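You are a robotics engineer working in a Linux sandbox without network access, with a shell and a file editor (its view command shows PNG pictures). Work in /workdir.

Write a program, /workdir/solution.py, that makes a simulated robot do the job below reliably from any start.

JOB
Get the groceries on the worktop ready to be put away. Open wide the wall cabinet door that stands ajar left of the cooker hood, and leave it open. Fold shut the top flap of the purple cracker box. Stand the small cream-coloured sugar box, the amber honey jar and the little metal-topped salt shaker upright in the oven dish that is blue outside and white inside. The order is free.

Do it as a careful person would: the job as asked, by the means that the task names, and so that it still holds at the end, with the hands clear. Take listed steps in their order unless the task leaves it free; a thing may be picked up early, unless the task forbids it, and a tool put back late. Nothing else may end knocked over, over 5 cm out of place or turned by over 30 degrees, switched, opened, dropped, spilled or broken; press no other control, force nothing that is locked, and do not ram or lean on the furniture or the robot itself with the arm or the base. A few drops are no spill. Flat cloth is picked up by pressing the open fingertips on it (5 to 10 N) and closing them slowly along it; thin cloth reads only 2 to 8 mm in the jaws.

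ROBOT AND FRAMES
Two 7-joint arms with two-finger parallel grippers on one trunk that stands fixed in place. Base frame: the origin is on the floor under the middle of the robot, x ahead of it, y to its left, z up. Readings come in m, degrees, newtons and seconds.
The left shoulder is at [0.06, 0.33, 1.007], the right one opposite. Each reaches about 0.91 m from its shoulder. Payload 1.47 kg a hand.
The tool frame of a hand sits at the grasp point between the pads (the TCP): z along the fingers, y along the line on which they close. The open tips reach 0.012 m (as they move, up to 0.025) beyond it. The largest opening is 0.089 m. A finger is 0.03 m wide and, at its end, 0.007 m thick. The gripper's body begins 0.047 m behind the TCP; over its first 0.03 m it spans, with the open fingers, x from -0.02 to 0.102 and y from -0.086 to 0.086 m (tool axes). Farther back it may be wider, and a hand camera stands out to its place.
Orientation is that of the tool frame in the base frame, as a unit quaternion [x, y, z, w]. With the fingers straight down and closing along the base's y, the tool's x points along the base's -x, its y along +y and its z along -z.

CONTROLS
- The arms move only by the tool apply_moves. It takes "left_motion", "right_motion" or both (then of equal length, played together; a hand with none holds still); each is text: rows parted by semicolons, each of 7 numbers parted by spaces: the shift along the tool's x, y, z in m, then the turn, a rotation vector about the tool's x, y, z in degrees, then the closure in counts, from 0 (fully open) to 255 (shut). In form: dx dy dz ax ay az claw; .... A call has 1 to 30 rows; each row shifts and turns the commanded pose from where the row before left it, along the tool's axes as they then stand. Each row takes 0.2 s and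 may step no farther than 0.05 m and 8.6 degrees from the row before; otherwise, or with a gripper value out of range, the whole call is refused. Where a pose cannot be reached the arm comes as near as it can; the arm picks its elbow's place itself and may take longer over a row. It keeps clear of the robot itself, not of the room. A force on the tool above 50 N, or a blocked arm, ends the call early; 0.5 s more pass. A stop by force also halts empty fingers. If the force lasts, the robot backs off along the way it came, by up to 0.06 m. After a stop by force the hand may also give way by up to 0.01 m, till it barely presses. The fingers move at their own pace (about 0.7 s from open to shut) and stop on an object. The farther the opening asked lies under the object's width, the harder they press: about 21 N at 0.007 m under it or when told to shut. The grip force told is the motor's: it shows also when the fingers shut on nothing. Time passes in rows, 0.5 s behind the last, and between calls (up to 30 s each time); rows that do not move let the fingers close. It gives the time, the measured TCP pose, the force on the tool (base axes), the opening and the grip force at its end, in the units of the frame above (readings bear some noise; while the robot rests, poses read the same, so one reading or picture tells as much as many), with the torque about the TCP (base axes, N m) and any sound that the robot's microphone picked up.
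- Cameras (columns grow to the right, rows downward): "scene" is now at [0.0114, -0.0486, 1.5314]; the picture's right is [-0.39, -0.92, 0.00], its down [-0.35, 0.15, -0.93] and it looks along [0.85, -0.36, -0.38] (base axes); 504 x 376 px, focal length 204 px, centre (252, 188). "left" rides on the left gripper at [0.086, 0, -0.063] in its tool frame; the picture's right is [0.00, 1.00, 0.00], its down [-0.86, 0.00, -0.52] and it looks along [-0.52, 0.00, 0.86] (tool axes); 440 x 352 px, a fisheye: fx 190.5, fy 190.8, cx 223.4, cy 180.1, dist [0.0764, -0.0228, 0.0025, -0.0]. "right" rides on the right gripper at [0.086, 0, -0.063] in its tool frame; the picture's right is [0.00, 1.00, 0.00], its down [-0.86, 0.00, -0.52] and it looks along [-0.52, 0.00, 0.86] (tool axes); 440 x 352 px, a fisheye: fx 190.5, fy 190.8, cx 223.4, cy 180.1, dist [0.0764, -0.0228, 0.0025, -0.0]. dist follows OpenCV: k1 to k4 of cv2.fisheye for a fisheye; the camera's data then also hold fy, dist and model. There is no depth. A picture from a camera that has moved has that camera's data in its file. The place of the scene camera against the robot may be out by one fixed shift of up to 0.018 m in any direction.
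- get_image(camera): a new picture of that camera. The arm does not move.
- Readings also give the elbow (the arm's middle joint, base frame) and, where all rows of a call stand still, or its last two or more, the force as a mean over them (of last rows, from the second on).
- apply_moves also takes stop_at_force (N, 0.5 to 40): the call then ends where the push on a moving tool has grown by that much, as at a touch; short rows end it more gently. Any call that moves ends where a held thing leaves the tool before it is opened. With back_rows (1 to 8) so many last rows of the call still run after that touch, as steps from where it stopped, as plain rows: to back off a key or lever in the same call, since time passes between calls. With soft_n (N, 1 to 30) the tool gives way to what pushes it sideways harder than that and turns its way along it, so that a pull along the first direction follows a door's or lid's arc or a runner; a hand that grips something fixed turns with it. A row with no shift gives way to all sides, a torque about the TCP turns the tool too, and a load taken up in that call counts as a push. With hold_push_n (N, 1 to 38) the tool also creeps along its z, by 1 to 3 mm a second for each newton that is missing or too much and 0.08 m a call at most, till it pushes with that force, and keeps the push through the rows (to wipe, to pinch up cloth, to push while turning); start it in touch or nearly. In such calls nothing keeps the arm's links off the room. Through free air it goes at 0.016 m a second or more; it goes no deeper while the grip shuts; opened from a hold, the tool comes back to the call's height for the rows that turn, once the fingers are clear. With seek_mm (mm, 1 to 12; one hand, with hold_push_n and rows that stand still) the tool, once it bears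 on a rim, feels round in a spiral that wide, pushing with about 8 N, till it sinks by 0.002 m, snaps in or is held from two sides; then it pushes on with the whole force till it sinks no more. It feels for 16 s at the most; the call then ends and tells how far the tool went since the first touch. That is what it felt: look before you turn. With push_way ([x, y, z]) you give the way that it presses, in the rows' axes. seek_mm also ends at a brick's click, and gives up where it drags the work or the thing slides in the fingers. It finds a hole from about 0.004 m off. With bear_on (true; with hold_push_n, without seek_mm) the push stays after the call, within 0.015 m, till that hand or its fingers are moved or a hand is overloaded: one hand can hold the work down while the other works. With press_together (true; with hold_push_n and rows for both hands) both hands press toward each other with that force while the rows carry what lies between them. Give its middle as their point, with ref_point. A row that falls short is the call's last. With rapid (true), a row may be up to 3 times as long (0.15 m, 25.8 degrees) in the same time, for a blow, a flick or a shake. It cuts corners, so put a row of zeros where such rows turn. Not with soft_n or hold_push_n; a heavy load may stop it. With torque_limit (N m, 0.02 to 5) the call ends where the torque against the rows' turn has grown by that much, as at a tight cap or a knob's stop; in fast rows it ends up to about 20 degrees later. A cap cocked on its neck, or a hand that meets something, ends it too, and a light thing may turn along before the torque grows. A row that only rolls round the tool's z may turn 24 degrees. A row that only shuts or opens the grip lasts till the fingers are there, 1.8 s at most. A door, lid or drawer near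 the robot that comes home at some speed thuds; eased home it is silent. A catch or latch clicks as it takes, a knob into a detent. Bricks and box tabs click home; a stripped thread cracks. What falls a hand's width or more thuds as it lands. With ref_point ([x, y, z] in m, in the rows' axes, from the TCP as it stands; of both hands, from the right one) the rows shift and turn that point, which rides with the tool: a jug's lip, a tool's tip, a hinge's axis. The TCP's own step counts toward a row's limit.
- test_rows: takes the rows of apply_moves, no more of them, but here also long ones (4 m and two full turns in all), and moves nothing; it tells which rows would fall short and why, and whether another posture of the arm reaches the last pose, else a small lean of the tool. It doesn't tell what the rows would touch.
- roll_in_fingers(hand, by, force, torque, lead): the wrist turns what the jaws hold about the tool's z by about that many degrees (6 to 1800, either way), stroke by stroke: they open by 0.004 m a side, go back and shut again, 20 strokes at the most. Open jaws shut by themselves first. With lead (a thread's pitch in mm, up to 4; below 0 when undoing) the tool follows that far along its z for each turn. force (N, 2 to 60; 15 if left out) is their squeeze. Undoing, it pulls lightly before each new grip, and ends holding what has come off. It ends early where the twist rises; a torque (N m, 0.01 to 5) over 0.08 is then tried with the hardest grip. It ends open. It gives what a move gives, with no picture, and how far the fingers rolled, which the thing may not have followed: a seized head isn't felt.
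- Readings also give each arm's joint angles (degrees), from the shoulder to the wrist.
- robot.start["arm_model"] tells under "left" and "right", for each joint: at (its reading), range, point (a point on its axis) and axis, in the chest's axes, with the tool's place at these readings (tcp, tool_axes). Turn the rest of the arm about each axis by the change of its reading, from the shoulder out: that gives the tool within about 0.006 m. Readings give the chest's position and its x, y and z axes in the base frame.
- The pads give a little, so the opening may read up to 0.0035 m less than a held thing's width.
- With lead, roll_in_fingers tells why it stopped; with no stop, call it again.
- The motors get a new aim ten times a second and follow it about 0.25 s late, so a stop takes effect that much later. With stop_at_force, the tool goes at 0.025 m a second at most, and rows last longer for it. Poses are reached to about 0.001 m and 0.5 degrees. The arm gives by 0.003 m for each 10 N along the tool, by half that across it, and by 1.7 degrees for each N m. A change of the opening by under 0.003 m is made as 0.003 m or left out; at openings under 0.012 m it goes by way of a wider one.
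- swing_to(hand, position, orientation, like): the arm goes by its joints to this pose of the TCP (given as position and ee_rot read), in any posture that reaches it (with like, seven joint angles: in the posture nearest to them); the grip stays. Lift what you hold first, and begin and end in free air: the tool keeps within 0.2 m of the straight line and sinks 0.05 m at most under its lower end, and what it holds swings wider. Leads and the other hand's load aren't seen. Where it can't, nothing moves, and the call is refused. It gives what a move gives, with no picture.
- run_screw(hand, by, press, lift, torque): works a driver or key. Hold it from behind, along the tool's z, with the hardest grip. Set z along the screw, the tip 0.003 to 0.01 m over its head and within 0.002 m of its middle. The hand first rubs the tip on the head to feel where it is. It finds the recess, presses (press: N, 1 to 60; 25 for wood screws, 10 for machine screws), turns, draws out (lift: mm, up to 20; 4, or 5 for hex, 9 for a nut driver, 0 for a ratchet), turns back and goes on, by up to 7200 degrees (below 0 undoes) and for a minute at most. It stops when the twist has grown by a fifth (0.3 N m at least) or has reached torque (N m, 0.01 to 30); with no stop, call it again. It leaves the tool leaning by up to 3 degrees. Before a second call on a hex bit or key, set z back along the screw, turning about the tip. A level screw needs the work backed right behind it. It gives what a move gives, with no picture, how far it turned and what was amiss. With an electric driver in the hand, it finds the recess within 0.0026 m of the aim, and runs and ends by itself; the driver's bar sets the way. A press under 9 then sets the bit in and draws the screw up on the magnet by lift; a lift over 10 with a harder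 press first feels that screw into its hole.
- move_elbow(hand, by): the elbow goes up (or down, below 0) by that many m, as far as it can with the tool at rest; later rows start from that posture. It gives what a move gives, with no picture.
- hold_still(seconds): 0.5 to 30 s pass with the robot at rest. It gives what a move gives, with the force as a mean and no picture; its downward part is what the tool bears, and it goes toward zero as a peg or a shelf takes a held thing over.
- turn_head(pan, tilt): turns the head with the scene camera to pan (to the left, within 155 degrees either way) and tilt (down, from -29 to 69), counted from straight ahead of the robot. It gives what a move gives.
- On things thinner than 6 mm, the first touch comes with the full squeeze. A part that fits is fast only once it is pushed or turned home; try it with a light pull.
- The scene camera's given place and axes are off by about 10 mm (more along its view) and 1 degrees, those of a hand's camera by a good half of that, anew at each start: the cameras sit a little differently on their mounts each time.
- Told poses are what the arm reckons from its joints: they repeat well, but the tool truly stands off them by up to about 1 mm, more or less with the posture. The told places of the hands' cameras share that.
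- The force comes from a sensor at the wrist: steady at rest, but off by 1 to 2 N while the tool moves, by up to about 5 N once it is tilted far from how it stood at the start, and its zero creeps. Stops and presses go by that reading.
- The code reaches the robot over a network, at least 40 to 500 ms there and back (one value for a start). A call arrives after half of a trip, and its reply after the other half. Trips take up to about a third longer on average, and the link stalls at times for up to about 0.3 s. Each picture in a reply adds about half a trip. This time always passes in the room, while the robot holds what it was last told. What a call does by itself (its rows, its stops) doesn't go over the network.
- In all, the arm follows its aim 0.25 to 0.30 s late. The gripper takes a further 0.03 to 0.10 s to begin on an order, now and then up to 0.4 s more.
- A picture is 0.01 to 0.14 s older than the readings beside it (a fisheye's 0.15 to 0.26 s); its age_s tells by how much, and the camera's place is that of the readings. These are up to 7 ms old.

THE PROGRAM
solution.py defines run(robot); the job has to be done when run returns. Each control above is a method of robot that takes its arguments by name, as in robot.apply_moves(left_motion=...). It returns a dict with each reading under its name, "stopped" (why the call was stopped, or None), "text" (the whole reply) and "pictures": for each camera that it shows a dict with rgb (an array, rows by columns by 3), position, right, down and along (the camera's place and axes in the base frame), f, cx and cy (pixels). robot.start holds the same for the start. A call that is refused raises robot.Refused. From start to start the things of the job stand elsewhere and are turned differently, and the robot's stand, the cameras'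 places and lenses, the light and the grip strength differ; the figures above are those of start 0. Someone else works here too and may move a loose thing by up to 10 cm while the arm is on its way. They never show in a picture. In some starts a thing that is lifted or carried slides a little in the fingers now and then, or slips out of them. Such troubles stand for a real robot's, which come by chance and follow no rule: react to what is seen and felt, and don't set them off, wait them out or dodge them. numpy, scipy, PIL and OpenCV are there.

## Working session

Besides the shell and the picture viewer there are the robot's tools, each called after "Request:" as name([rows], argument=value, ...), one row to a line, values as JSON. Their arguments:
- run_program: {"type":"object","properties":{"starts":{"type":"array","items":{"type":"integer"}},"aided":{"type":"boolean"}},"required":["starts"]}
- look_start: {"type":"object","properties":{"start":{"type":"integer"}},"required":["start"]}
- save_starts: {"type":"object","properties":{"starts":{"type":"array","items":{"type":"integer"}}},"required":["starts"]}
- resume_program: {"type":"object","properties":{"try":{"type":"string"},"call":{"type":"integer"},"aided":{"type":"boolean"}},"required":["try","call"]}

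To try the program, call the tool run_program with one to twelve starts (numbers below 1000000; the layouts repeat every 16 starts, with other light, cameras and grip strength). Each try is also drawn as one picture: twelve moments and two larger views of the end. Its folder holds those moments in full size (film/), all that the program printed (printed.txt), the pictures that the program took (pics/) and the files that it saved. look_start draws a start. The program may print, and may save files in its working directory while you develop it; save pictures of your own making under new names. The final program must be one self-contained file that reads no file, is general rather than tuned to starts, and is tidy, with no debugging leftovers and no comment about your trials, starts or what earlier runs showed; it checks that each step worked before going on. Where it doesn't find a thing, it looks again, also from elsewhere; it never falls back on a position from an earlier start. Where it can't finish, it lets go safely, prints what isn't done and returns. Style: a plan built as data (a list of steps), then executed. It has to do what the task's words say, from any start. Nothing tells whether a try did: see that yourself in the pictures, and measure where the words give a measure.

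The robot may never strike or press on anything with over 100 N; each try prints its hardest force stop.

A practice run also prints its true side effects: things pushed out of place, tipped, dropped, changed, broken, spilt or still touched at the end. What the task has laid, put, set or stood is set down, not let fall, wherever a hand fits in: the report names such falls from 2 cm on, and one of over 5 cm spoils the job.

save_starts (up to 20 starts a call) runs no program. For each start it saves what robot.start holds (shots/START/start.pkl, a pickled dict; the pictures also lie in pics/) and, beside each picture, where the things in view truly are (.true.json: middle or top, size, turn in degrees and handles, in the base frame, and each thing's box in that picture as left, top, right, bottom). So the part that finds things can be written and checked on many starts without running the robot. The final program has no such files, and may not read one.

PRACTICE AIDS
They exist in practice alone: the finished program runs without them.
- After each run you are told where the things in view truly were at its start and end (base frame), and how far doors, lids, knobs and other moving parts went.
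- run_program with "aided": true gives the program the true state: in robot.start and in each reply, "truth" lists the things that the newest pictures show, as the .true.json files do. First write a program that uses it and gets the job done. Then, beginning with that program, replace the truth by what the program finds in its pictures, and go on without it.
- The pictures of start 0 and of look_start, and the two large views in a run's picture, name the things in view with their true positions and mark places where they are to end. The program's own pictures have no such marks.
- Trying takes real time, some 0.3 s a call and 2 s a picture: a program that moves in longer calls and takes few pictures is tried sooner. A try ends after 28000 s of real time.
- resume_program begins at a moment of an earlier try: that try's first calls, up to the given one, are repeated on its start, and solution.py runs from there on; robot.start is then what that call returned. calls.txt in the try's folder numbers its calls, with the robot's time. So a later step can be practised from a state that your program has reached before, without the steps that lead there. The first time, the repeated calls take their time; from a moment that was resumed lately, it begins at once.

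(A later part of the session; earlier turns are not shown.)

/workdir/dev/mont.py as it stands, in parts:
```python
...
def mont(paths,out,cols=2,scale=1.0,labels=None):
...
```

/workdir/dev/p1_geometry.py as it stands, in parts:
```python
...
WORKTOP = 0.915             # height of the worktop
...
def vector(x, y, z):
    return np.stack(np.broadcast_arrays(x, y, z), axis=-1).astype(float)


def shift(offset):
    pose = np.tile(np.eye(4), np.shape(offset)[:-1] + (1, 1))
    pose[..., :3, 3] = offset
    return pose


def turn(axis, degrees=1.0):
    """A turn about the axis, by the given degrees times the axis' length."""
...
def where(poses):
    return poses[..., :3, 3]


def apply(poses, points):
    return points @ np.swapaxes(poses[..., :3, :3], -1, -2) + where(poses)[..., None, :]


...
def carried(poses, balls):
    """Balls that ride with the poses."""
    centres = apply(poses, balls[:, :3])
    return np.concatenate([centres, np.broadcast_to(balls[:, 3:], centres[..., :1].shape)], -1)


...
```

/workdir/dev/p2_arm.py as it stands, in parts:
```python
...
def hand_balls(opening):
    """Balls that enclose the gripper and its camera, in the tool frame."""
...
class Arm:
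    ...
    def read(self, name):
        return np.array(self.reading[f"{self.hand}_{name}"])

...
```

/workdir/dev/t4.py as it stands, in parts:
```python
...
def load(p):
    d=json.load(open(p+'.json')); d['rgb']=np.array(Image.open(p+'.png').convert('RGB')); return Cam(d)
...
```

Request:
run_program(starts=[7,11,14,4,5,9], aided=true)

```text
start 7: the program ran to its end; ended at 228 s after 123 calls; force stops 0; side effects: none; picture: runs/009_start7/film.png
truly, at the start (base frame, m): middle wall cabinet right door middle [0.678, -0.489, 1.846], turned to 29.0 degrees (shut 0.0, open 100.0); cracker box flap middle [0.662, 0.29, 1.158], turned to 59.9 degrees (shut 0.0, open 190.0); sugar box middle [0.661, -0.401, 1.0], turned -22.0 degrees; oven dish middle [0.623, 0.062, 0.945], turned -2.0 degrees; honey jar middle [0.579, -0.199, 0.963], turned -88.0 degrees; salt shaker middle [0.909, -0.336, 0.959], turned 166.0 degrees; lid middle [0.579, -0.199, 1.007], turned -88.0 degrees; sugar box flap middle [0.66, -0.405, 1.085], turned to -0.0 degrees (shut 0.0, open 190.0); cracker sleeve middle [0.65, 0.324, 1.019], turned -90.0 degrees; cracker box middle [0.65, 0.29, 1.02], turned -90.0 degrees; cracker sleeve middle [0.65, 0.256, 1.019], turned -70.0 degrees
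truly, at the end (base frame, m): middle wall cabinet right door middle [0.578, -0.682, 1.846], turned to 100.0 degrees (shut 0.0, open 100.0); cracker box flap middle [0.645, 0.29, 1.125], turned to -0.0 degrees (shut 0.0, open 190.0); sugar box middle [0.66, 0.016, 1.006], turned 0.0 degrees; oven dish middle [0.623, 0.062, 0.945], turned -2.0 degrees; honey jar middle [0.576, 0.079, 0.969], turned -52.0 degrees; salt shaker middle [0.671, 0.09, 0.965], turned -132.0 degrees; sugar box flap middle [0.66, 0.012, 1.092], turned to 4.0 degrees (shut 0.0, open 190.0); lid middle [0.576, 0.079, 1.013], turned -52.0 degrees; cracker box middle [0.65, 0.29, 1.02], turned -90.0 degrees
truly, parts that move: middle wall cabinet right door turns from 0 (shut) to 100 (open) degrees: 29 at the start, 29 to 100 on the way, 100 at the end; cracker box flap turns from 0 (shut) to 190 (open) degrees: 59.9 at the start, -0 to 59.9 on the way, -0 at the end; sugar box flap turns from 0 (shut) to 190 (open) degrees: -0 at the start, -0 to 4.1 on the way, 4 at the end; front left burner knob turns from 0 (shut) to 160 (open) degrees: 0 at the start, 0 to 0 on the way, 0 at the end; back left burner knob turns from 0 (shut) to 160 (open) degrees: 0 at the start, 0 to 0 on the way, 0 at the end; wide top drawer slides from 0 (shut) to 480 (open) mm: 0 at the start, 0 to 0 on the way, 0 at the end; middle wall cabinet left door turns from 0 (shut) to 94 (open) degrees: 0 at the start, 0 to 0 on the way, 0 at the end

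start 11: the program ran to its end; ended at 277 s after 145 calls; force stops 0; side effects: none; picture: runs/009_start11/film.png
truly, at the start (base frame, m): middle wall cabinet right door middle [0.578, -0.489, 1.846], turned to 29.0 degrees (shut 0.0, open 100.0); cracker box flap middle [0.562, 0.29, 1.158], turned to 59.9 degrees (shut 0.0, open 190.0); sugar box middle [0.688, -0.438, 1.0], turned 124.0 degrees; oven dish middle [0.805, 0.069, 0.945], turned -149.0 degrees; honey jar middle [0.463, -0.223, 0.963], turned 51.0 degrees; salt shaker middle [0.766, -0.341, 0.959], turned 64.0 degrees; lid middle [0.463, -0.223, 1.007], turned 51.0 degrees; cracker sleeve middle [0.55, 0.324, 1.019], turned -90.0 degrees; cracker box middle [0.55, 0.29, 1.02], turned -90.0 degrees; cracker sleeve middle [0.55, 0.256, 1.019], turned -70.0 degrees; sugar box flap middle [0.691, -0.436, 1.085], turned to -0.0 degrees (shut 0.0, open 190.0)
truly, at the end (base frame, m): middle wall cabinet right door middle [0.478, -0.682, 1.846], turned to 100.0 degrees (shut 0.0, open 100.0); cracker box flap middle [0.545, 0.29, 1.125], turned to -0.0 degrees (shut 0.0, open 190.0); sugar box middle [0.726, 0.074, 1.006], turned -149.0 degrees; oven dish middle [0.805, 0.069, 0.945], turned -149.0 degrees; honey jar middle [0.827, 0.064, 0.969], turned 87.0 degrees; salt shaker middle [0.745, 0.014, 0.965], turned 117.0 degrees; cracker box middle [0.55, 0.29, 1.02], turned -90.0 degrees; sugar box flap middle [0.724, 0.077, 1.091], turned to 0.0 degrees (shut 0.0, open 190.0)
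truly, parts that move: middle wall cabinet right door turns from 0 (shut) to 100 (open) degrees: 29 at the start, 29 to 100 on the way, 100 at the end; cracker box flap turns from 0 (shut) to 190 (open) degrees: 59.9 at the start, -0 to 59.9 on the way, -0 at the end; sugar box flap turns from 0 (shut) to 190 (open) degrees: -0 at the start, -0 to -0 on the way, 0 at the end; front left burner knob turns from 0 (shut) to 160 (open) degrees: 0 at the start, 0 to 0 on the way, 0 at the end; back left burner knob turns from 0 (shut) to 160 (open) degrees: 0 at the start, 0 to 0 on the way, 0 at the end; wide top drawer slides from 0 (shut) to 480 (open) mm: 0 at the start, 0 to 0 on the way, 0 at the end; middle wall cabinet left door turns from 0 (shut) to 94 (open) degrees: 0 at the start, 0 to 0 on the way, 0 at the end

start 14: the program ran to its end; ended at 220 s after 127 calls; force stops 0; side effects: none; picture: runs/009_start14/film.png
truly, at the start (base frame, m): middle wall cabinet right door middle [0.478, -0.689, 1.846], turned to 29.0 degrees (shut 0.0, open 100.0); cracker box flap middle [0.462, 0.09, 1.158], turned to 59.9 degrees (shut 0.0, open 190.0); sugar box middle [0.343, -0.539, 1.0], turned 158.0 degrees; oven dish middle [0.665, -0.145, 0.945], turned 169.0 degrees; honey jar middle [0.375, -0.37, 0.963], turned -57.0 degrees; salt shaker middle [0.794, -0.329, 0.959], turned -46.0 degrees; lid middle [0.375, -0.37, 1.007], turned -57.0 degrees; sugar box flap middle [0.344, -0.535, 1.085], turned to -0.0 degrees (shut 0.0, open 190.0); cracker sleeve middle [0.45, 0.124, 1.019], turned -90.0 degrees; cracker box middle [0.45, 0.09, 1.02], turned -90.0 degrees; cracker sleeve middle [0.45, 0.056, 1.019], turned -70.0 degrees
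truly, at the end (base frame, m): middle wall cabinet right door middle [0.378, -0.882, 1.846], turned to 100.0 degrees (shut 0.0, open 100.0); cracker box flap middle [0.445, 0.09, 1.125], turned to -0.0 degrees (shut 0.0, open 190.0); sugar box middle [0.6, -0.176, 1.006], turned 166.0 degrees; oven dish middle [0.665, -0.145, 0.945], turned 169.0 degrees; honey jar middle [0.728, -0.158, 0.969], turned -12.0 degrees; salt shaker middle [0.64, -0.11, 0.965], turned 36.0 degrees; sugar box flap middle [0.601, -0.172, 1.092], turned to 4.1 degrees (shut 0.0, open 190.0); cracker box middle [0.45, 0.09, 1.02], turned -90.0 degrees; lid middle [0.728, -0.158, 1.013], turned -12.0 degrees
truly, parts that move: middle wall cabinet right door turns from 0 (shut) to 100 (open) degrees: 29 at the start, 29 to 100 on the way, 100 at the end; cracker box flap turns from 0 (shut) to 190 (open) degrees: 59.9 at the start, -0 to 59.9 on the way, -0 at the end; sugar box flap turns from 0 (shut) to 190 (open) degrees: -0 at the start, -0 to 4.1 on the way, 4.1 at the end; toaster browning dial turns from 0 (shut) to 250 (open) degrees: 100 at the start, 100 to 100 on the way, 100 at the end; toaster lever slides from 0 (shut) to 76 (open) mm: -0 at the start, -0 to -0 on the way, -0 at the end; toaster cancel button slides from 0 (shut) to 2 (open) mm: -0 at the start, -0 to -0 on the way, -0 at the end; wide top drawer slides from 0 (shut) to 480 (open) mm: 0 at the start, 0 to 0 on the way, 0 at the end; front left burner knob turns from 0 (shut) to 160 (open) degrees: 0 at the start, 0 to 0 on the way, 0 at the end

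start 4: the program ran to its end; ended at 250 s after 159 calls; force stops 0; side effects: none; picture: runs/009_start4/film.png
truly, at the start (base frame, m): middle wall cabinet right door middle [0.578, -0.589, 1.846], turned to 29.0 degrees (shut 0.0, open 100.0); cracker box flap middle [0.562, 0.19, 1.158], turned to 59.9 degrees (shut 0.0, open 190.0); sugar box middle [0.512, -0.422, 1.0], turned 147.0 degrees; oven dish middle [0.518, -0.07, 0.945], turned 5.0 degrees; honey jar middle [0.478, -0.273, 0.963], turned 24.0 degrees; salt shaker middle [0.743, -0.357, 0.959], turned -47.0 degrees; sugar box flap middle [0.514, -0.419, 1.085], turned to -0.0 degrees (shut 0.0, open 190.0); lid middle [0.478, -0.273, 1.007], turned 24.0 degrees; cracker sleeve middle [0.55, 0.224, 1.019], turned -90.0 degrees; cracker box middle [0.55, 0.19, 1.02], turned -90.0 degrees; cracker sleeve middle [0.55, 0.156, 1.019], turned -70.0 degrees
truly, at the end (base frame, m): middle wall cabinet right door middle [0.478, -0.782, 1.846], turned to 100.0 degrees (shut 0.0, open 100.0); cracker box flap middle [0.545, 0.19, 1.125], turned to -0.0 degrees (shut 0.0, open 190.0); sugar box middle [0.512, -0.422, 1.0], turned 147.0 degrees; oven dish middle [0.518, -0.07, 0.945], turned 5.0 degrees; honey jar middle [0.58, -0.064, 0.969], turned -108.0 degrees; salt shaker middle [0.452, -0.046, 0.965], turned -9.0 degrees; lid middle [0.58, -0.064, 1.013], turned -108.0 degrees; sugar box flap middle [0.514, -0.419, 1.085], turned to -0.0 degrees (shut 0.0, open 190.0); cracker box middle [0.55, 0.19, 1.02], turned -90.0 degrees
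truly, parts that move: middle wall cabinet right door turns from 0 (shut) to 100 (open) degrees: 29 at the start, 29 to 100 on the way, 100 at the end; cracker box flap turns from 0 (shut) to 190 (open) degrees: 59.9 at the start, -0 to 59.9 on the way, -0 at the end; sugar box flap turns from 0 (shut) to 190 (open) degrees: -0 at the start, -0 to -0 on the way, -0 at the end; front left burner knob turns from 0 (shut) to 160 (open) degrees: 0 at the start, 0 to 0 on the way, 0 at the end; toaster browning dial turns from 0 (shut) to 250 (open) degrees: 100 at the start, 100 to 100 on the way, 100 at the end; wide top drawer slides from 0 (shut) to 480 (open) mm: 0 at the start, 0 to 0 on the way, 0 at the end; middle wall cabinet left door turns from 0 (shut) to 94 (open) degrees: 0 at the start, 0 to 0 on the way, 0 at the end

start 5: the program ran to its end; ended at 214 s after 119 calls; force stops 0; side effects: salt shaker tipped; picture: runs/009_start5/film.png
truly, at the start (base frame, m): middle wall cabinet right door middle [0.528, -0.639, 1.846], turned to 29.0 degrees (shut 0.0, open 100.0); cracker box flap middle [0.512, 0.14, 1.158], turned to 59.9 degrees (shut 0.0, open 190.0); sugar box middle [0.373, -0.508, 1.0], turned -97.0 degrees; oven dish middle [0.56, -0.1, 0.945], turned 0.0 degrees; honey jar middle [0.503, -0.305, 0.963], turned 80.0 degrees; salt shaker middle [0.726, -0.34, 0.959], turned 114.0 degrees; sugar box flap middle [0.369, -0.507, 1.085], turned to -0.0 degrees (shut 0.0, open 190.0); lid middle [0.503, -0.305, 1.007], turned 80.0 degrees; cracker sleeve middle [0.5, 0.174, 1.019], turned -90.0 degrees; cracker box middle [0.5, 0.14, 1.02], turned -90.0 degrees; cracker sleeve middle [0.5, 0.106, 1.019], turned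 -70.0 degrees
truly, at the end (base frame, m): middle wall cabinet right door middle [0.428, -0.832, 1.846], turned to 100.0 degrees (shut 0.0, open 100.0); cracker box flap middle [0.495, 0.14, 1.125], turned to -0.0 degrees (shut 0.0, open 190.0); sugar box middle [0.373, -0.508, 1.0], turned -97.0 degrees; oven dish middle [0.56, -0.1, 0.945], turned 0.0 degrees; honey jar middle [0.624, -0.1, 0.969], turned 97.0 degrees; salt shaker middle [0.589, -0.364, 0.934], turned 113.0 degrees; lid middle [0.624, -0.1, 1.013], turned 97.0 degrees; cracker box middle [0.5, 0.14, 1.02], turned -90.0 degrees; sugar box flap middle [0.369, -0.507, 1.085], turned to -0.0 degrees (shut 0.0, open 190.0)
truly, parts that move: middle wall cabinet right door turns from 0 (shut) to 100 (open) degrees: 29 at the start, 29 to 100 on the way, 100 at the end; cracker box flap turns from 0 (shut) to 190 (open) degrees: 59.9 at the start, -0 to 59.9 on the way, -0 at the end; sugar box flap turns from 0 (shut) to 190 (open) degrees: -0 at the start, -0 to -0 on the way, -0 at the end; toaster browning dial turns from 0 (shut) to 250 (open) degrees: 100 at the start, 100 to 100 on the way, 100 at the end; toaster lever slides from 0 (shut) to 76 (open) mm: -0 at the start, -0 to -0 on the way, -0 at the end; toaster cancel button slides from 0 (shut) to 2 (open) mm: -0 at the start, -0 to -0 on the way, -0 at the end; wide top drawer slides from 0 (shut) to 480 (open) mm: 0 at the start, 0 to 0 on the way, 0 at the end; middle wall cabinet left door turns from 0 (shut) to 94 (open) degrees: 0 at the start, 0 to 0 on the way, 0 at the end

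start 9: the program ran to its end; ended at 221 s after 125 calls; force stops 0; side effects: none; picture: runs/009_start9/film.png
truly, at the start (base frame, m): middle wall cabinet right door middle [0.578, -0.589, 1.846], turned to 29.0 degrees (shut 0.0, open 100.0); cracker box flap middle [0.562, 0.19, 1.158], turned to 59.9 degrees (shut 0.0, open 190.0); sugar box middle [0.537, -0.611, 1.0], turned 89.0 degrees; oven dish middle [0.733, -0.064, 0.945], turned -14.0 degrees; honey jar middle [0.52, -0.26, 0.963], turned -90.0 degrees; salt shaker middle [0.47, -0.35, 0.959], turned 112.0 degrees; lid middle [0.52, -0.26, 1.007], turned -90.0 degrees; cracker sleeve middle [0.55, 0.224, 1.019], turned -90.0 degrees; cracker box middle [0.55, 0.19, 1.02], turned -90.0 degrees; cracker sleeve middle [0.55, 0.156, 1.019], turned -70.0 degrees; sugar box flap middle [0.541, -0.611, 1.085], turned to -0.0 degrees (shut 0.0, open 190.0)
truly, at the end (base frame, m): middle wall cabinet right door middle [0.478, -0.782, 1.846], turned to 100.0 degrees (shut 0.0, open 100.0); cracker box flap middle [0.545, 0.19, 1.125], turned to -0.0 degrees (shut 0.0, open 190.0); sugar box middle [0.77, -0.118, 1.006], turned 167.0 degrees; oven dish middle [0.733, -0.064, 0.945], turned -14.0 degrees; honey jar middle [0.69, -0.037, 0.969], turned -65.0 degrees; salt shaker middle [0.787, -0.046, 0.965], turned 96.0 degrees; sugar box flap middle [0.771, -0.114, 1.091], turned to -0.0 degrees (shut 0.0, open 190.0); lid middle [0.69, -0.037, 1.013], turned -65.0 degrees; cracker box middle [0.55, 0.19, 1.02], turned -90.0 degrees
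truly, parts that move: middle wall cabinet right door turns from 0 (shut) to 100 (open) degrees: 29 at the start, 29 to 100 on the way, 100 at the end; cracker box flap turns from 0 (shut) to 190 (open) degrees: 59.9 at the start, -0 to 59.9 on the way, -0 at the end; sugar box flap turns from 0 (shut) to 190 (open) degrees: -0 at the start, -0 to 0.1 on the way, -0 at the end; front left burner knob turns from 0 (shut) to 160 (open) degrees: 0 at the start, 0 to 0 on the way, 0 at the end; toaster browning dial turns from 0 (shut) to 250 (open) degrees: 100 at the start, 100 to 100 on the way, 100 at the end; wide top drawer slides from 0 (shut) to 480 (open) mm: 0 at the start, 0 to 0 on the way, 0 at the end; back left burner knob turns from 0 (shut) to 160 (open) degrees: 0 at the start, 0 to 0 on the way, 0 at the end; middle wall cabinet left door turns from 0 (shut) to 94 (open) degrees: 0 at the start, 0 to 0 on the way, 0 at the end
```

```bash
cd /workdir; for s in 4 5 11; do echo == $s; cut -c1-130 runs/009_start$s/log.txt | grep -v -e '  open' -e '  grip' -e 'flap touch' -e lifted -e 'truth moved' | uniq | head -24; done; grep 'truth moved' runs/009_start5/log.txt | cut -c1-130 | uniq | tail -4;  grep 'truth moved' runs/009_start11/log.txt | cut -c1-130 | head; for s in 7 14 9; do grep -e carried -e down -e DOOR -e SETB runs/009_start$s/log.txt | cut -c1-120; grep 'sugar flap' runs/009_start$s/log.txt | head -1; done
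```

```text
== 4
PLAN 2.4s honey jar cost 0.026 tilt 20 heading -51 -> 27 at [0.064 0.   ]
SETBACK the right arm was stopped: stopped in row 8 (right hand): the held thing left the tool; the commanded pose is now the meas
right joints allow a turn about the tool's z of: [190.0, -230.0]
chest position: [-0.0001, 0.0002, 1.0071]
chest axes: [[1.0, -0.0001, 0.0001], [0.0001, 1.0, -0.0002], [-0.0001, 0.0002, 1.0]]
stopped in row 8 (right hand): the held thing left the tool; the commanded pose is now the measured one
PLAN 2.7s honey jar cost 0.027 tilt 20 heading -53 -> 27 at [0.064 0.   ]
SETBACK the right arm was stopped: stopped in row 9 (right hand): the held thing left the tool; the commanded pose is now the meas
right joints allow a turn about the tool's z of: [190.0, -220.0]
chest position: [0.0001, 0.0, 1.0071]
chest axes: [[1.0, 0.0, -0.0001], [0.0, 1.0, 0.0], [0.0001, 0.0, 1.0]]
stopped in row 9 (right hand): the held thing left the tool; the commanded pose is now the measured one
PLAN 3.4s honey jar cost 0.032 tilt 20 heading -50 -> 27 at [0.064 0.   ]
  carried 0.0672 [ 0.3 -0.1 -5.3] [-0.01  0.05  0.03]
  down True [-0.0004 -0.0004 -0.0003] [ 0.1  0.1 -2.8]
PLAN 1.8s salt shaker cost 0.046 tilt 20 heading -17 -> 36 at [-0.064  0.03 ]
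SETBACK the right arm was stopped: stopped in row 8 (right hand): the held thing left the tool; the commanded pose is now the meas
right joints allow a turn about the tool's z of: [150.0, -200.0]
chest position: [-0.0, -0.0001, 1.0071]
chest axes: [[1.0, 0.0, -0.0001], [0.0, 1.0, 0.0001], [0.0001, -0.0001, 1.0]]
stopped in row 8 (right hand): the held thing left the tool; the commanded pose is now the measured one
PLAN 1.5s salt shaker cost 0.048 tilt 20 heading -6 -> 36 at [-0.064  0.03 ]
  carried 0.0392 [-0.2 -0.2 -1.2] [ 0.02 -0.04  0.01]
  down True [ 0.0008 -0.0001  0.0011] [ 0.  -0.1  0. ]
== 5
PLAN 3.4s honey jar cost 0.020 tilt 35 heading 5 -> 22 at [0.064 0.   ]
  carried 0.0671 [ 0.5  0.1 -6.1] [0.01 0.01 0.01]
  down True [ 0.0008 -0.0008  0.0001] [ 0.4  0.2 -4. ]
PLAN 1.9s salt shaker cost 0.046 tilt 20 heading -21 -> 31 at [-0.064  0.03 ]
SETBACK the right arm was stopped: stopped in row 9 (right hand): the held thing left the tool; the commanded pose is now the meas
right joints allow a turn about the tool's z of: [140.0, -200.0]
chest position: [-0.0001, -0.0001, 1.0071]
chest axes: [[1.0, -0.0001, 0.0], [0.0001, 1.0, 0.0], [0.0, 0.0, 1.0]]
stopped in row 9 (right hand): the held thing left the tool; the commanded pose is now the measured one
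PLAN 2.6s salt shaker cost 0.046 tilt 20 heading 9 -> 31 at [-0.064  0.03 ]
SETBACK the right arm was stopped: stopped in row 8 (right hand): the held thing left the tool; the commanded pose is now the meas
right joints allow a turn about the tool's z of: [180.0, -160.0]
chest position: [-0.0001, -0.0001, 1.0071]
chest axes: [[1.0, 0.0, 0.0], [0.0, 1.0, 0.0], [0.0, 0.0, 1.0]]
heard: thud
stopped in row 8 (right hand): the held thing left the tool; the commanded pose is now the measured one
DOOR False True [-1.  -0.7 -1.4] [-70. -54.  39. 106. -28.  37.  53.] [-30. -21. -33. 103. -24.  -1.  12.] -61.0 -61.0 96.0
== 11
PLAN 2.7s honey jar cost 0.099 tilt 55 heading -9 -> 27 at [-0.016  0.015]
  carried 0.0697 [ 0.   0.2 -3.9] [-0.14  0.2   0.02]
  down True [ 0.0009 -0.0001  0.0012] [ 0.7  0.3 -1.3]
PLAN 2.9s salt shaker cost 0.107 tilt 35 heading -71 -> 27 at [0.08  0.015]
SETBACK the right arm was stopped: stopped in row 15 (right hand): the held thing left the tool; the commanded pose is now the mea
right joints allow a turn about the tool's z of: [150.0, -240.0]
chest position: [-0.0, 0.0, 1.0071]
chest axes: [[1.0, 0.0, 0.0001], [0.0, 1.0, 0.0], [-0.0001, 0.0, 1.0]]
stopped in row 15 (right hand): the held thing left the tool; the commanded pose is now the measured one
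PLAN 1.4s salt shaker cost 0.087 tilt 35 heading 7 -> 27 at [0.08  0.015]
  carried 0.0395 [ 0.1  0.3 -0.3] [-0.11  0.08  0.01]
  down True [ 0.0003 -0.0004  0.0007] [0.7 0.5 1.2]
PLAN 1.2s sugar box cost 0.138 tilt 40 heading -56 -> 31 at [ 0.064 -0.045]
  carried 0.0387 [ 0.   0.8 -1.7] [-0.17  0.13 -0.03]
  down True [0.0001 0.0001 0.0007] [ 0.4  0.1 -0.3]
DOOR False True [ 0.4 -0.3  3.2] [-89. -74.  46.  95.  -2.  44.  46.] [ 25. -66. -42. 113. -14.  16. -27.] -61.0 -11.0 104.0
   truth moved salt shaker [ 0.726 -0.339  0.976] -> [0.651, -0.338, 0.959] 114.0 tilt 0
   truth moved salt shaker [ 0.651 -0.338  0.959] -> [0.651, -0.337, 0.979] 114.0 tilt 1
   truth moved salt shaker [ 0.651 -0.337  0.978] -> [0.589, -0.364, 0.934] 113.0 tilt 93
   truth moved salt shaker [ 0.589 -0.364  0.952] -> [0.589, -0.364, 0.934] 113.0 tilt 93
   truth moved honey jar [ 0.463  -0.224   0.9645] -> [0.463, -0.224, 0.983] 51.0 tilt 0
   truth moved honey jar [ 0.463  -0.224   0.9845] -> [0.826, 0.064, 1.044] 87.0 tilt 1
   truth moved honey jar [0.826  0.064  1.0455] -> [0.827, 0.064, 0.969] 87.0 tilt 0
   truth moved salt shaker [ 0.765 -0.34   0.96 ] -> [0.765, -0.34, 0.98] 64.0 tilt 1
   truth moved salt shaker [ 0.765 -0.34   0.98 ] -> [0.757, -0.216, 0.959] 97.0 tilt 0
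   truth moved salt shaker [ 0.758 -0.218  0.959] -> [0.758, -0.216, 0.978] 97.0 tilt 1
   truth moved salt shaker [ 0.758 -0.216  0.977] -> [0.747, 0.015, 1.038] 116.0 tilt 0
   truth moved salt shaker [0.747 0.015 1.038] -> [0.745, 0.014, 0.965] 117.0 tilt 0
   truth moved sugar box [ 0.688  -0.438   1.0005] -> [0.689, -0.438, 1.021] 124.0 tilt 0
   truth moved sugar box [ 0.689  -0.438   1.0205] -> [0.728, 0.074, 1.077] -149.0 tilt 1
  carried 0.0381 [ 0.2 -0.7 -1.2] [0.1  0.06 0.09]
  down True [-0.      0.0002  0.0025] [ 0.1 -0.8  0.5]
  carried 0.0696 [-0.1 -0.6 -4.8] [0.07 0.07 0.04]
  down True [ 0.0007  0.0007 -0.0004] [ 0.2 -0.4 -3.1]
  carried 0.0381 [-0.1 -1.2 -2.6] [0.12 0.07 0.14]
  down True [0.0004 0.0004 0.0085] [ 0.6 -0.6 -1.6]
DOOR False True [-0.4  0.   0.2] [-101.  -71.   51.   87.   14.   35.   42.] [ 44. -61. -49. 104.  -5.  16. -38.] -51.0 
   sugar flap over sugar box 4.1
  carried 0.0697 [-0.1  0.4 -4.4] [-0.06  0.03 -0.03]
  down True [ 0.0006 -0.0003  0.0053] [-0.2 -0.1 -2.6]
  carried 0.0392 [ 0.   0.3 -0.9] [-0.05  0.01 -0.02]
  down True [ 0.0009 -0.0009 -0.0007] [0.5 0.1 0.4]
  carried 0.0381 [-0.1  0.2 -2.8] [-0.04  0.02 -0.02]
  down True [-0.0009 -0.0001  0.0077] [ 0.   0.4 -2. ]
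DOOR False True [ 0.   1.6 -0.4] [-47. -49.  25. 113. -53.  40.  63.] [ 36. -62. -54.  81. -38.  32. -19.] -61.0 -33.0 9
   sugar flap over sugar box 4.0
  carried 0.0388 [ 0.4 -0.3 -0.9] [0.04 0.08 0.04]
  down True [0.0005 0.0009 0.001 ] [0.8 0.1 0.8]
  carried 0.0695 [ 0.3  0.  -4.6] [0.01 0.09 0.02]
  down True [0.0003 0.0007 0.0013] [ 0.1  0.3 -1.6]
  carried 0.038 [ 0.4  0.1 -2.3] [0.03 0.18 0.  ]
  down True [-0.0005  0.0007  0.0005] [ 0.8  0.5 -1.3]
DOOR False True [0.2 0.5 0.2] [-85. -65.  46. 106. -17.  31.  54.] [-75. -21.   6. 111. -27. -16.  30.] -61.0 -61.0 104.
```

```bash
cd /workdir; export OMP_NUM_THREADS=1 OPENBLAS_NUM_THREADS=1
python3 - <<'EOF'
import pickle, numpy as np, sys
sys.path.insert(0,'dev'); from mont import mont
from PIL import Image
np.set_printoptions(precision=3,suppress=True)
ims=[];lab=[]
for s in (4,5,11):
    R=pickle.load(open(f'runs/009_start{s}/record.pkl','rb')); last=None
    for i,r in enumerate(R):
        if r['tag'].startswith('lift'): last=r; name=r['tag'][5:]
        if r['tag']=='setback' and R[i-1]['tag'].startswith('lift'):
            f=lambda r:[(t['centre'],t['tilt']) for t in r['truth'] if t['name']==name]
            print(s,name,'lift tool',last['tool'][:3,3],'-> stop',r['tool'][:3,3],'open',r['opening'],R[i+1]['opening'],f(last),f(r),f(R[i+1]))
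            ims+= [Image.fromarray(last['pic']['rgb']),Image.fromarray(r['pic']['rgb'])]; lab+=[f'{s} lift',f'{s} slip']
mont(ims,'dev/m1.png',4,0.8,lab)
EOF
grep -n -A3 -B3 'apply_moves' runs/009_start5/calls.txt | sed -n 70,90p
```

```text
4 honey jar lift tool [ 0.475 -0.27   0.998] -> stop [ 0.477 -0.267  1.046] open 0.0252 0.0252 [([0.478, -0.274, 0.982], 0)] [([0.492, -0.271, 0.968], 15)] [([0.52, -0.265, 0.963], 0)]
4 honey jar lift tool [ 0.518 -0.262  0.998] -> stop [ 0.517 -0.262  1.038] open 0.0588 0.0588 [([0.52, -0.266, 0.982], 0)] [([0.516, -0.261, 0.965], 0)] [([0.516, -0.261, 0.965], 0)]
4 salt shaker lift tool [ 0.739 -0.355  0.987] -> stop [ 0.645 -0.352  1.049] open 0.0 0.0 [([0.744, -0.356, 0.98], 0)] [([0.685, -0.353, 0.959], 0)] [([0.685, -0.353, 0.959], 0)]
5 salt shaker lift tool [ 0.723 -0.338  0.986] -> stop [ 0.608 -0.337  1.061] open 0.0 0.0 [([0.726, -0.339, 0.977], 0)] [([0.651, -0.338, 0.959], 0)] [([0.651, -0.338, 0.959], 0)]
5 salt shaker lift tool [ 0.647 -0.338  0.987] -> stop [ 0.629 -0.308  1.074] open 0.0 0.0 [([0.651, -0.337, 0.979], 1)] [([0.589, -0.364, 0.934], 93)] [([0.589, -0.364, 0.934], 93)]
11 salt shaker lift tool [ 0.765 -0.338  0.987] -> stop [ 0.752 -0.176  1.054] open 0.0096 0.0096 [([0.765, -0.34, 0.98], 1)] [([0.757, -0.216, 0.959], 0)] [([0.757, -0.216, 0.959], 0)]
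70-70 121.9 s hold_still
71-71 122.2 s get_image
72:72 124.0 s apply_moves
73-73 124.2 s get_image
74:74 126.8 s apply_moves
75-75 127.1 s get_image
76:76 128.7 s apply_moves
77-77 128.9 s get_image
78:78 133.3 s apply_moves
79-79 133.6 s get_image
80:80 135.2 s apply_moves
81-81 135.4 s get_image
82:82 138.2 s apply_moves
83-83 138.4 s get_image
84:84 140.6 s apply_moves
85-85 140.9 s get_image
86:86 142.5 s apply_moves
87-87 142.8 s get_image
88:88 145.4 s apply_moves
89-89 145.7 s get_image
90-90 148.6 s hold_still
```

View /workdir/dev/m1.png

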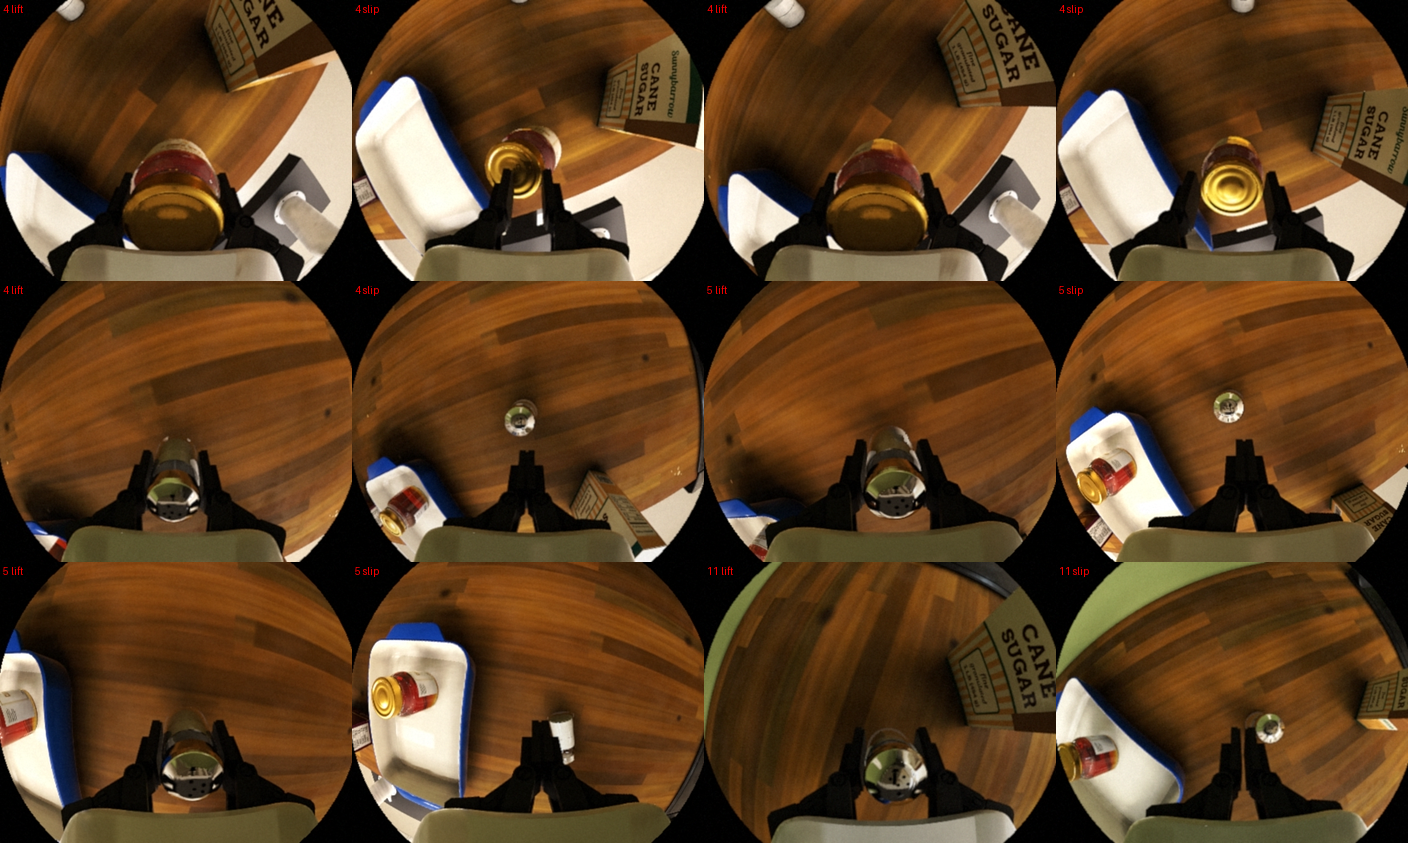

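```bash
cd /workdir; export OMP_NUM_THREADS=1 OPENBLAS_NUM_THREADS=1
python3 - <<'EOF'
import pickle, numpy as np, sys, glob
sys.path.insert(0,'dev'); from mont import mont
from PIL import Image
ims=[];lab=[]
for f in sorted(glob.glob('runs/00[89]*/record.pkl'))+['runs/009_start11/record.pkl','runs/009_start4/record.pkl']:
    R=pickle.load(open(f,'rb')); s=f.split('/')[1]
    r=[r for r in R if r['tag']=='home'][0 if len(ims)<10 else -1]
    ims.append(Image.fromarray(r['pic']['rgb'])); lab.append(s)
mont(ims,'dev/m1.png',4,0.9,lab)
print([ (r['tag'],r['cam']) for r in R][:22]); print({k:v for k,v in r['pic'].items() if k!='rgb'})
EOF
```

```text
[('start', 'left'), ('start', 'right'), ('start', 'scene'), ('survey', 'right'), ('survey', 'right'), ('survey', 'right'), ('door', 'right'), ('door', 'right'), ('door', 'right'), ('home', 'right'), ('survey', 'left'), ('survey', 'left'), ('survey', 'left'), ('flap', 'left'), ('flap shut', 'left'), ('flap shut', 'left'), ('home', 'right'), ('pre honey jar', 'right'), ('near honey jar', 'right'), ('at honey jar', 'right'), ('grip honey jar', 'right'), ('lift honey jar', 'right')]
{'position': array([ 0.4924, -0.3307,  1.3663]), 'right': array([-0.0035, -1.    , -0.0022]), 'down': array([-0.8918,  0.0041, -0.4524]), 'along': array([ 4.524e-01,  3.000e-04, -8.918e-01]), 'f': 190.5, 'cx': 223.4, 'cy': 180.1, 'fy': 190.8, 'dist': array([ 0.0764, -0.0228,  0.0025, -0.    ]), 'model': 'fisheye', 'age_s': 0.154}
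```

View /workdir/dev/m1.png

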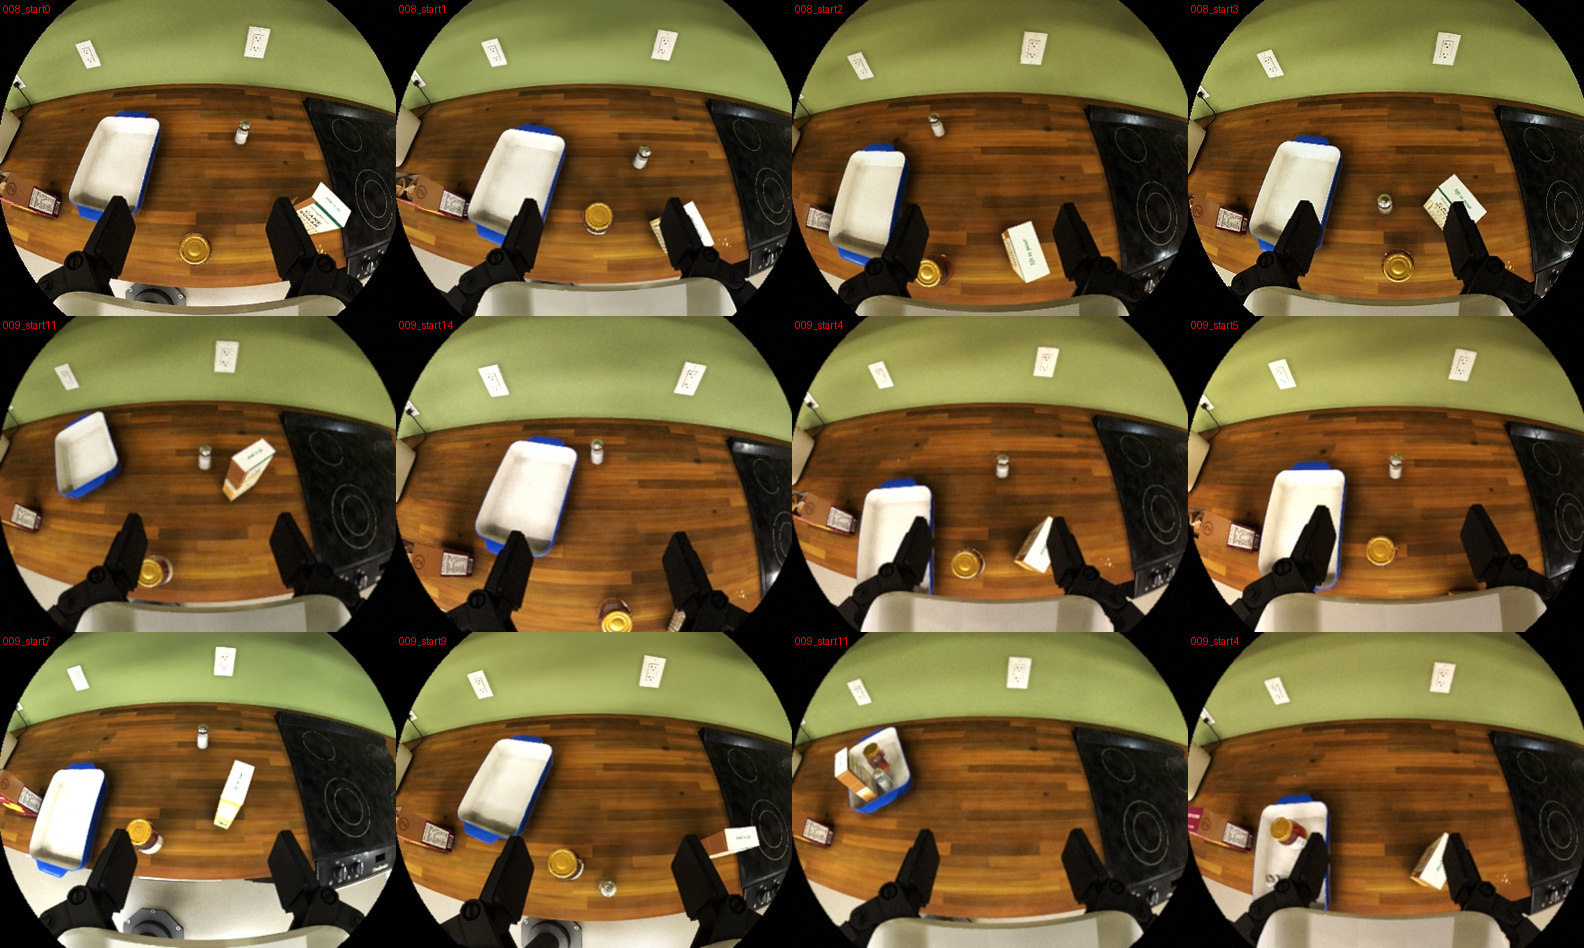

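```bash
cd /workdir; export OMP_NUM_THREADS=1 OPENBLAS_NUM_THREADS=1
cat > dev/p4a_views.py <<'EOF'


# -------------------------------------------------------------------- pictures

def sample(image, pixels):
    """The image's values at the pixels (..., 2); zero outside it."""
    flat = np.clip(pixels, -9, 9999).reshape(-1, 2).astype(np.float32)
    rows = np.resize(flat, (-(-len(flat) // 1024), 1024, 2))
    values = cv2.remap(image, rows, None, cv2.INTER_LINEAR).reshape(-1, *image.shape[2:])
    return values[:len(flat)].reshape(pixels.shape[:-1] + image.shape[2:])


class View:
    """A picture from a hand camera. The mount is the camera's true pose against the told one."""

    def __init__(self, picture, tool, opening, mount):
        self.rgb = np.asarray(picture["rgb"], np.float32)
        self.told = shift(picture["position"])
        axes = np.column_stack([picture["right"], picture["down"], picture["along"]])
        self.told[:3, :3] = Rotation.from_matrix(axes).as_matrix()
        self.focal = np.array([picture["f"], picture["fy"]])
        self.centre = np.array([picture["cx"], picture["cy"]])
        self.lens = [*picture["dist"][::-1], 1]
        self.tool, self.opening, self.mount = tool, opening, mount

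    @property
    def pose(self):
        return self.told @ self.mount

    def project(self, points):
        local = (points - where(self.pose)) @ self.pose[:3, :3]
        aside = np.maximum(np.hypot(local[..., 0], local[..., 1]), 1e-9)
        angle = np.minimum(np.arctan2(aside, local[..., 2]), 1.7)
        radius = angle * np.polyval(self.lens, angle ** 2)
        return local[..., :2] * (radius / aside)[..., None] * self.focal + self.centre

    def free(self):
        """Which pixels show the room, not the hand or the lens' dark rim."""
        rows, columns = np.indices(self.rgb.shape[:2])
        inside = np.hypot(columns - self.centre[0], rows - self.centre[1]) < 212
        hand = np.zeros(inside.shape, np.uint8)
        for *centre, radius in carried(self.tool, hand_balls(self.opening)):
            local = (centre - where(self.pose)) @ self.pose[:3, :3]
            if local[2] > 0.02:
                size = self.focal[0] * (radius + 0.003) / np.linalg.norm(local)
                cv2.circle(hand, self.project(np.array(centre)).astype(int).tolist(), int(size), 1, -1)
        return inside & (hand == 0)


def wood_grain(view, spots):
    """The worktop's pattern at the spots as the view shows it, and where it is bare wood."""
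    pixels = view.project(spots)
    red, green, blue = np.moveaxis(np.log(sample(view.rgb, pixels) + 8), -1, 0)
    wood = (red - green > 0.25) & (green - blue > 0.25) & (sample(np.float32(view.free()), pixels) == 1)
    wood &= np.linalg.norm(spots - where(view.pose), axis=-1) < 0.75
    weight = np.float32(wood)
    light = (red + green) * weight

    def smooth(image, size):
        return cv2.GaussianBlur(image, (0, 0), size) / (cv2.GaussianBlur(weight, (0, 0), size) + 1e-3)

    grain = (smooth(light, 1.2) - smooth(light, 9)) * weight
    return np.uint8(np.clip(128 + 300 * grain, 0, 255)), cv2.erode(np.uint8(wood), np.ones((21, 21)))


def calibrate(views):
    """Finds how a camera truly sits on its mount: the worktop's grain has to lie in
    the same place in all of its views."""
    xs, ys = np.arange(0.25, 1.05, 0.002), np.arange(-0.9, 0.9, 0.002)
    spots = vector(xs[None], ys[:, None], WORKTOP)

    def mount_of(numbers):
        return shift(numbers[:3] * 0.006) @ turn(numbers[3:] * 0.6)

    def misfit(numbers):
        poses = np.array([view.told for view in views])[seen_by] @ mount_of(numbers)
        rays = np.einsum("...ab,...b->...a", poses[..., :3, :3], sights)
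        hits = where(poses) + rays * (WORKTOP - poses[..., 2, 3:]) / rays[..., 2:]
        return np.append((hits[:, 0] - hits[:, 1])[:, :2] / 0.001, numbers)

    numbers = np.zeros(6)
    for window in (41, 25):
        grains = [wood_grain(view, spots) for view in views]
        seen_by, sights = [], []
        for pair in itertools.combinations(range(len(views)), 2):
            (first, first_bare), (second, second_bare) = (grains[index] for index in pair)
            marks = cv2.goodFeaturesToTrack(first, 60, 0.05, 12, mask=first_bare & second_bare, blockSize=11)
            if marks is None:
                continue
            flow = dict(winSize=(window, window), maxLevel=2)
            found = cv2.calcOpticalFlowPyrLK(first, second, marks, None, **flow)[0]
            back = cv2.calcOpticalFlowPyrLK(second, first, found, None, **flow)[0]
            matches = np.hstack([marks, found])[np.linalg.norm(back - marks, axis=-1)[:, 0] < 0.5]
            places = vector(xs[0] + 0.002 * matches[..., 0], ys[0] + 0.002 * matches[..., 1], WORKTOP)
            sights += list(np.stack([apply(np.linalg.inv(views[index].pose), places[:, side])
                                     for side, index in enumerate(pair)], axis=1))
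            seen_by += [pair] * len(places)
        if len(sights) < 20:
            break
        seen_by, sights = np.array(seen_by), np.array(sights)
        numbers = least_squares(misfit, numbers, loss="soft_l1").x
        numbers = least_squares(misfit, numbers, loss="cauchy").x
        for view in views:
            view.mount = mount_of(numbers)
        DEBUG.append((len(sights), np.median(np.abs(misfit(numbers))), numbers * ([6] * 3 + [0.6] * 3)))
    return mount_of(numbers)
EOF
cat > dev/vis.py <<'EOF'
import pickle, glob, sys, time, numpy as np
from PIL import Image
sys.path.insert(0,'/workdir/dev'); from mont import mont
DEBUG=[]
for part in ('p1_geometry','p2_arm','p3_planning','p4a_views','p4b_finding'):
    try: src=open(f'/workdir/dev/{part}.py').read()
    except FileNotFoundError: continue
    exec(compile(src,part,'exec'))
np.set_printoptions(precision=2,suppress=True,linewidth=200)
def load(f): return [r for r in pickle.load(open(f,'rb')) if r['cam']!='scene']
def mk(r,mount=np.eye(4)): return View(r['pic'],r['tool'],r['opening'],mount)
EOF
cat > /tmp/c.py <<'EOF'
exec(open('/workdir/dev/vis.py').read())
M={}
for f in sorted(glob.glob('/workdir/runs/00[89]*/record.pkl')):
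    R=load(f); out=f.split('/')[3]
    for h in('right','left'):
        V=[mk(r) for r in R if r['cam']==h and r['tag'] in('start','survey')]
        t=time.time(); m=calibrate(V); a=DEBUG[-1]
        V=[mk(r) for r in R if r['cam']==h and r['tag'] in('start','survey','home','flap shut') or r['cam']==h and r['tag'].startswith('pre')][:11]
        M[f,h]=calibrate(V); b=DEBUG[-1]
        print(out,h[0],a[0],'%.2f'%a[1],a[2],b[0],'%.2f'%b[1],b[2]-a[2])
pickle.dump(M,open('/workdir/dev/mounts.pkl','wb'))
EOF
python3 /tmp/c.py
```

```text
008_start0 r 194 0.70 [ 2.27  2.64  6.15  0.03 -0.35 -0.06] 1914 0.67 [-0.1  -0.18 -0.65 -0.    0.02  0.01]
008_start0 l 123 0.59 [-0.65  5.3  -4.7   0.12  0.15 -0.18] 334 1.14 [-0.63 -0.53 -1.59 -0.    0.11  0.01]
008_start1 r 108 0.56 [-3.97 -1.35 -8.72 -0.55  0.46  0.07] 1522 0.67 [-0.09 -1.83 -1.94 -0.13 -0.   -0.01]
008_start1 l 168 1.02 [ 3.31  2.03  5.56 -0.85 -0.32  0.52] 414 1.00 [-0.02 -0.54 -0.67 -0.03  0.01 -0.05]
008_start2 r 178 0.64 [ 2.57 -1.53 -0.44  0.18  0.49  0.5 ] 1884 0.51 [-0.69  0.    0.27  0.01  0.05 -0.03]
008_start2 l 159 0.69 [-0.51 -4.55  3.16 -0.17  0.21 -0.1 ] 476 0.78 [ 0.08 -0.13  0.06 -0.01 -0.   -0.03]
008_start3 r 192 1.43 [ 1.15 -1.77 -4.69 -0.2   0.16 -0.2 ] 2038 1.01 [ 6.69  0.18  1.22 -0.01 -0.65  0.1 ]
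008_start3 l 65 0.79 [ 1.25 -0.36 -8.54 -0.05  0.43  0.02] 255 0.86 [-0.17 -2.41 -0.82 -0.27  0.03  0.01]
009_start11 r 178 0.70 [-6.14  1.16 -2.89  0.22  0.3  -0.19] 1930 0.82 [-1.09 -0.93  0.38 -0.13  0.09 -0.01]
009_start11 l 103 0.48 [ 4.71 -0.15 -1.93 -0.36  0.28 -0.14] 319 0.77 [-0.36 -0.29 -1.31 -0.    0.05 -0.03]
009_start14 r 171 0.90 [ 0.4  -7.47  5.39  0.04  0.21 -0.22] 1858 1.30 [-2.16 -0.25  0.52 -0.01  0.04 -0.15]
009_start14 l 191 0.85 [-2.74  2.37  7.93  0.35 -0.12 -0.29] 472 1.05 [ 1.09  0.36 -0.16  0.03 -0.09  0.09]
009_start4 r 139 0.82 [  6.21  -3.26 -15.    -0.    -0.66   0.06] 1612 0.96 [-1.13  0.24  0.48  0.03  0.11  0.02]
009_start4 l 170 0.76 [ 7.71 -2.89 -1.1   0.05 -0.06 -0.63] 467 1.05 [-1.13 -0.18 -1.74  0.03  0.14 -0.01]
009_start5 r 140 0.81 [-6.42  5.7  -1.12 -0.22 -0.31 -0.1 ] 1343 0.76 [-0.1  -0.02 -0.91  0.04 -0.02 -0.02]
009_start5 l 138 0.47 [-4.79  0.18 -3.53  0.16  0.32 -0.1 ] 334 0.73 [-0.29 -0.05 -0.79  0.01  0.02 -0.02]
009_start7 r 98 0.90 [ 0.68  3.53  4.76  0.24  0.25 -0.47] 1402 0.76 [-2.   -2.62 -0.28 -0.3   0.19  0.03]
009_start7 l 96 0.58 [ 7.14 -3.96 -6.22 -0.66 -0.23 -0.63] 257 0.96 [-1.79 -1.11 -1.2  -0.06  0.21 -0.02]
009_start9 r 91 0.58 [-3.04 -0.52 12.25 -0.46  0.4   0.02] 1313 0.80 [-0.77  0.34 -0.42  0.03  0.04 -0.05]
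009_start9 l 98 0.97 [ 8.59  1.9  -2.98 -0.01 -0.62  0.38] 262 1.13 [-0.24 -0.41 -2.04  0.01  0.05 -0.05]
```

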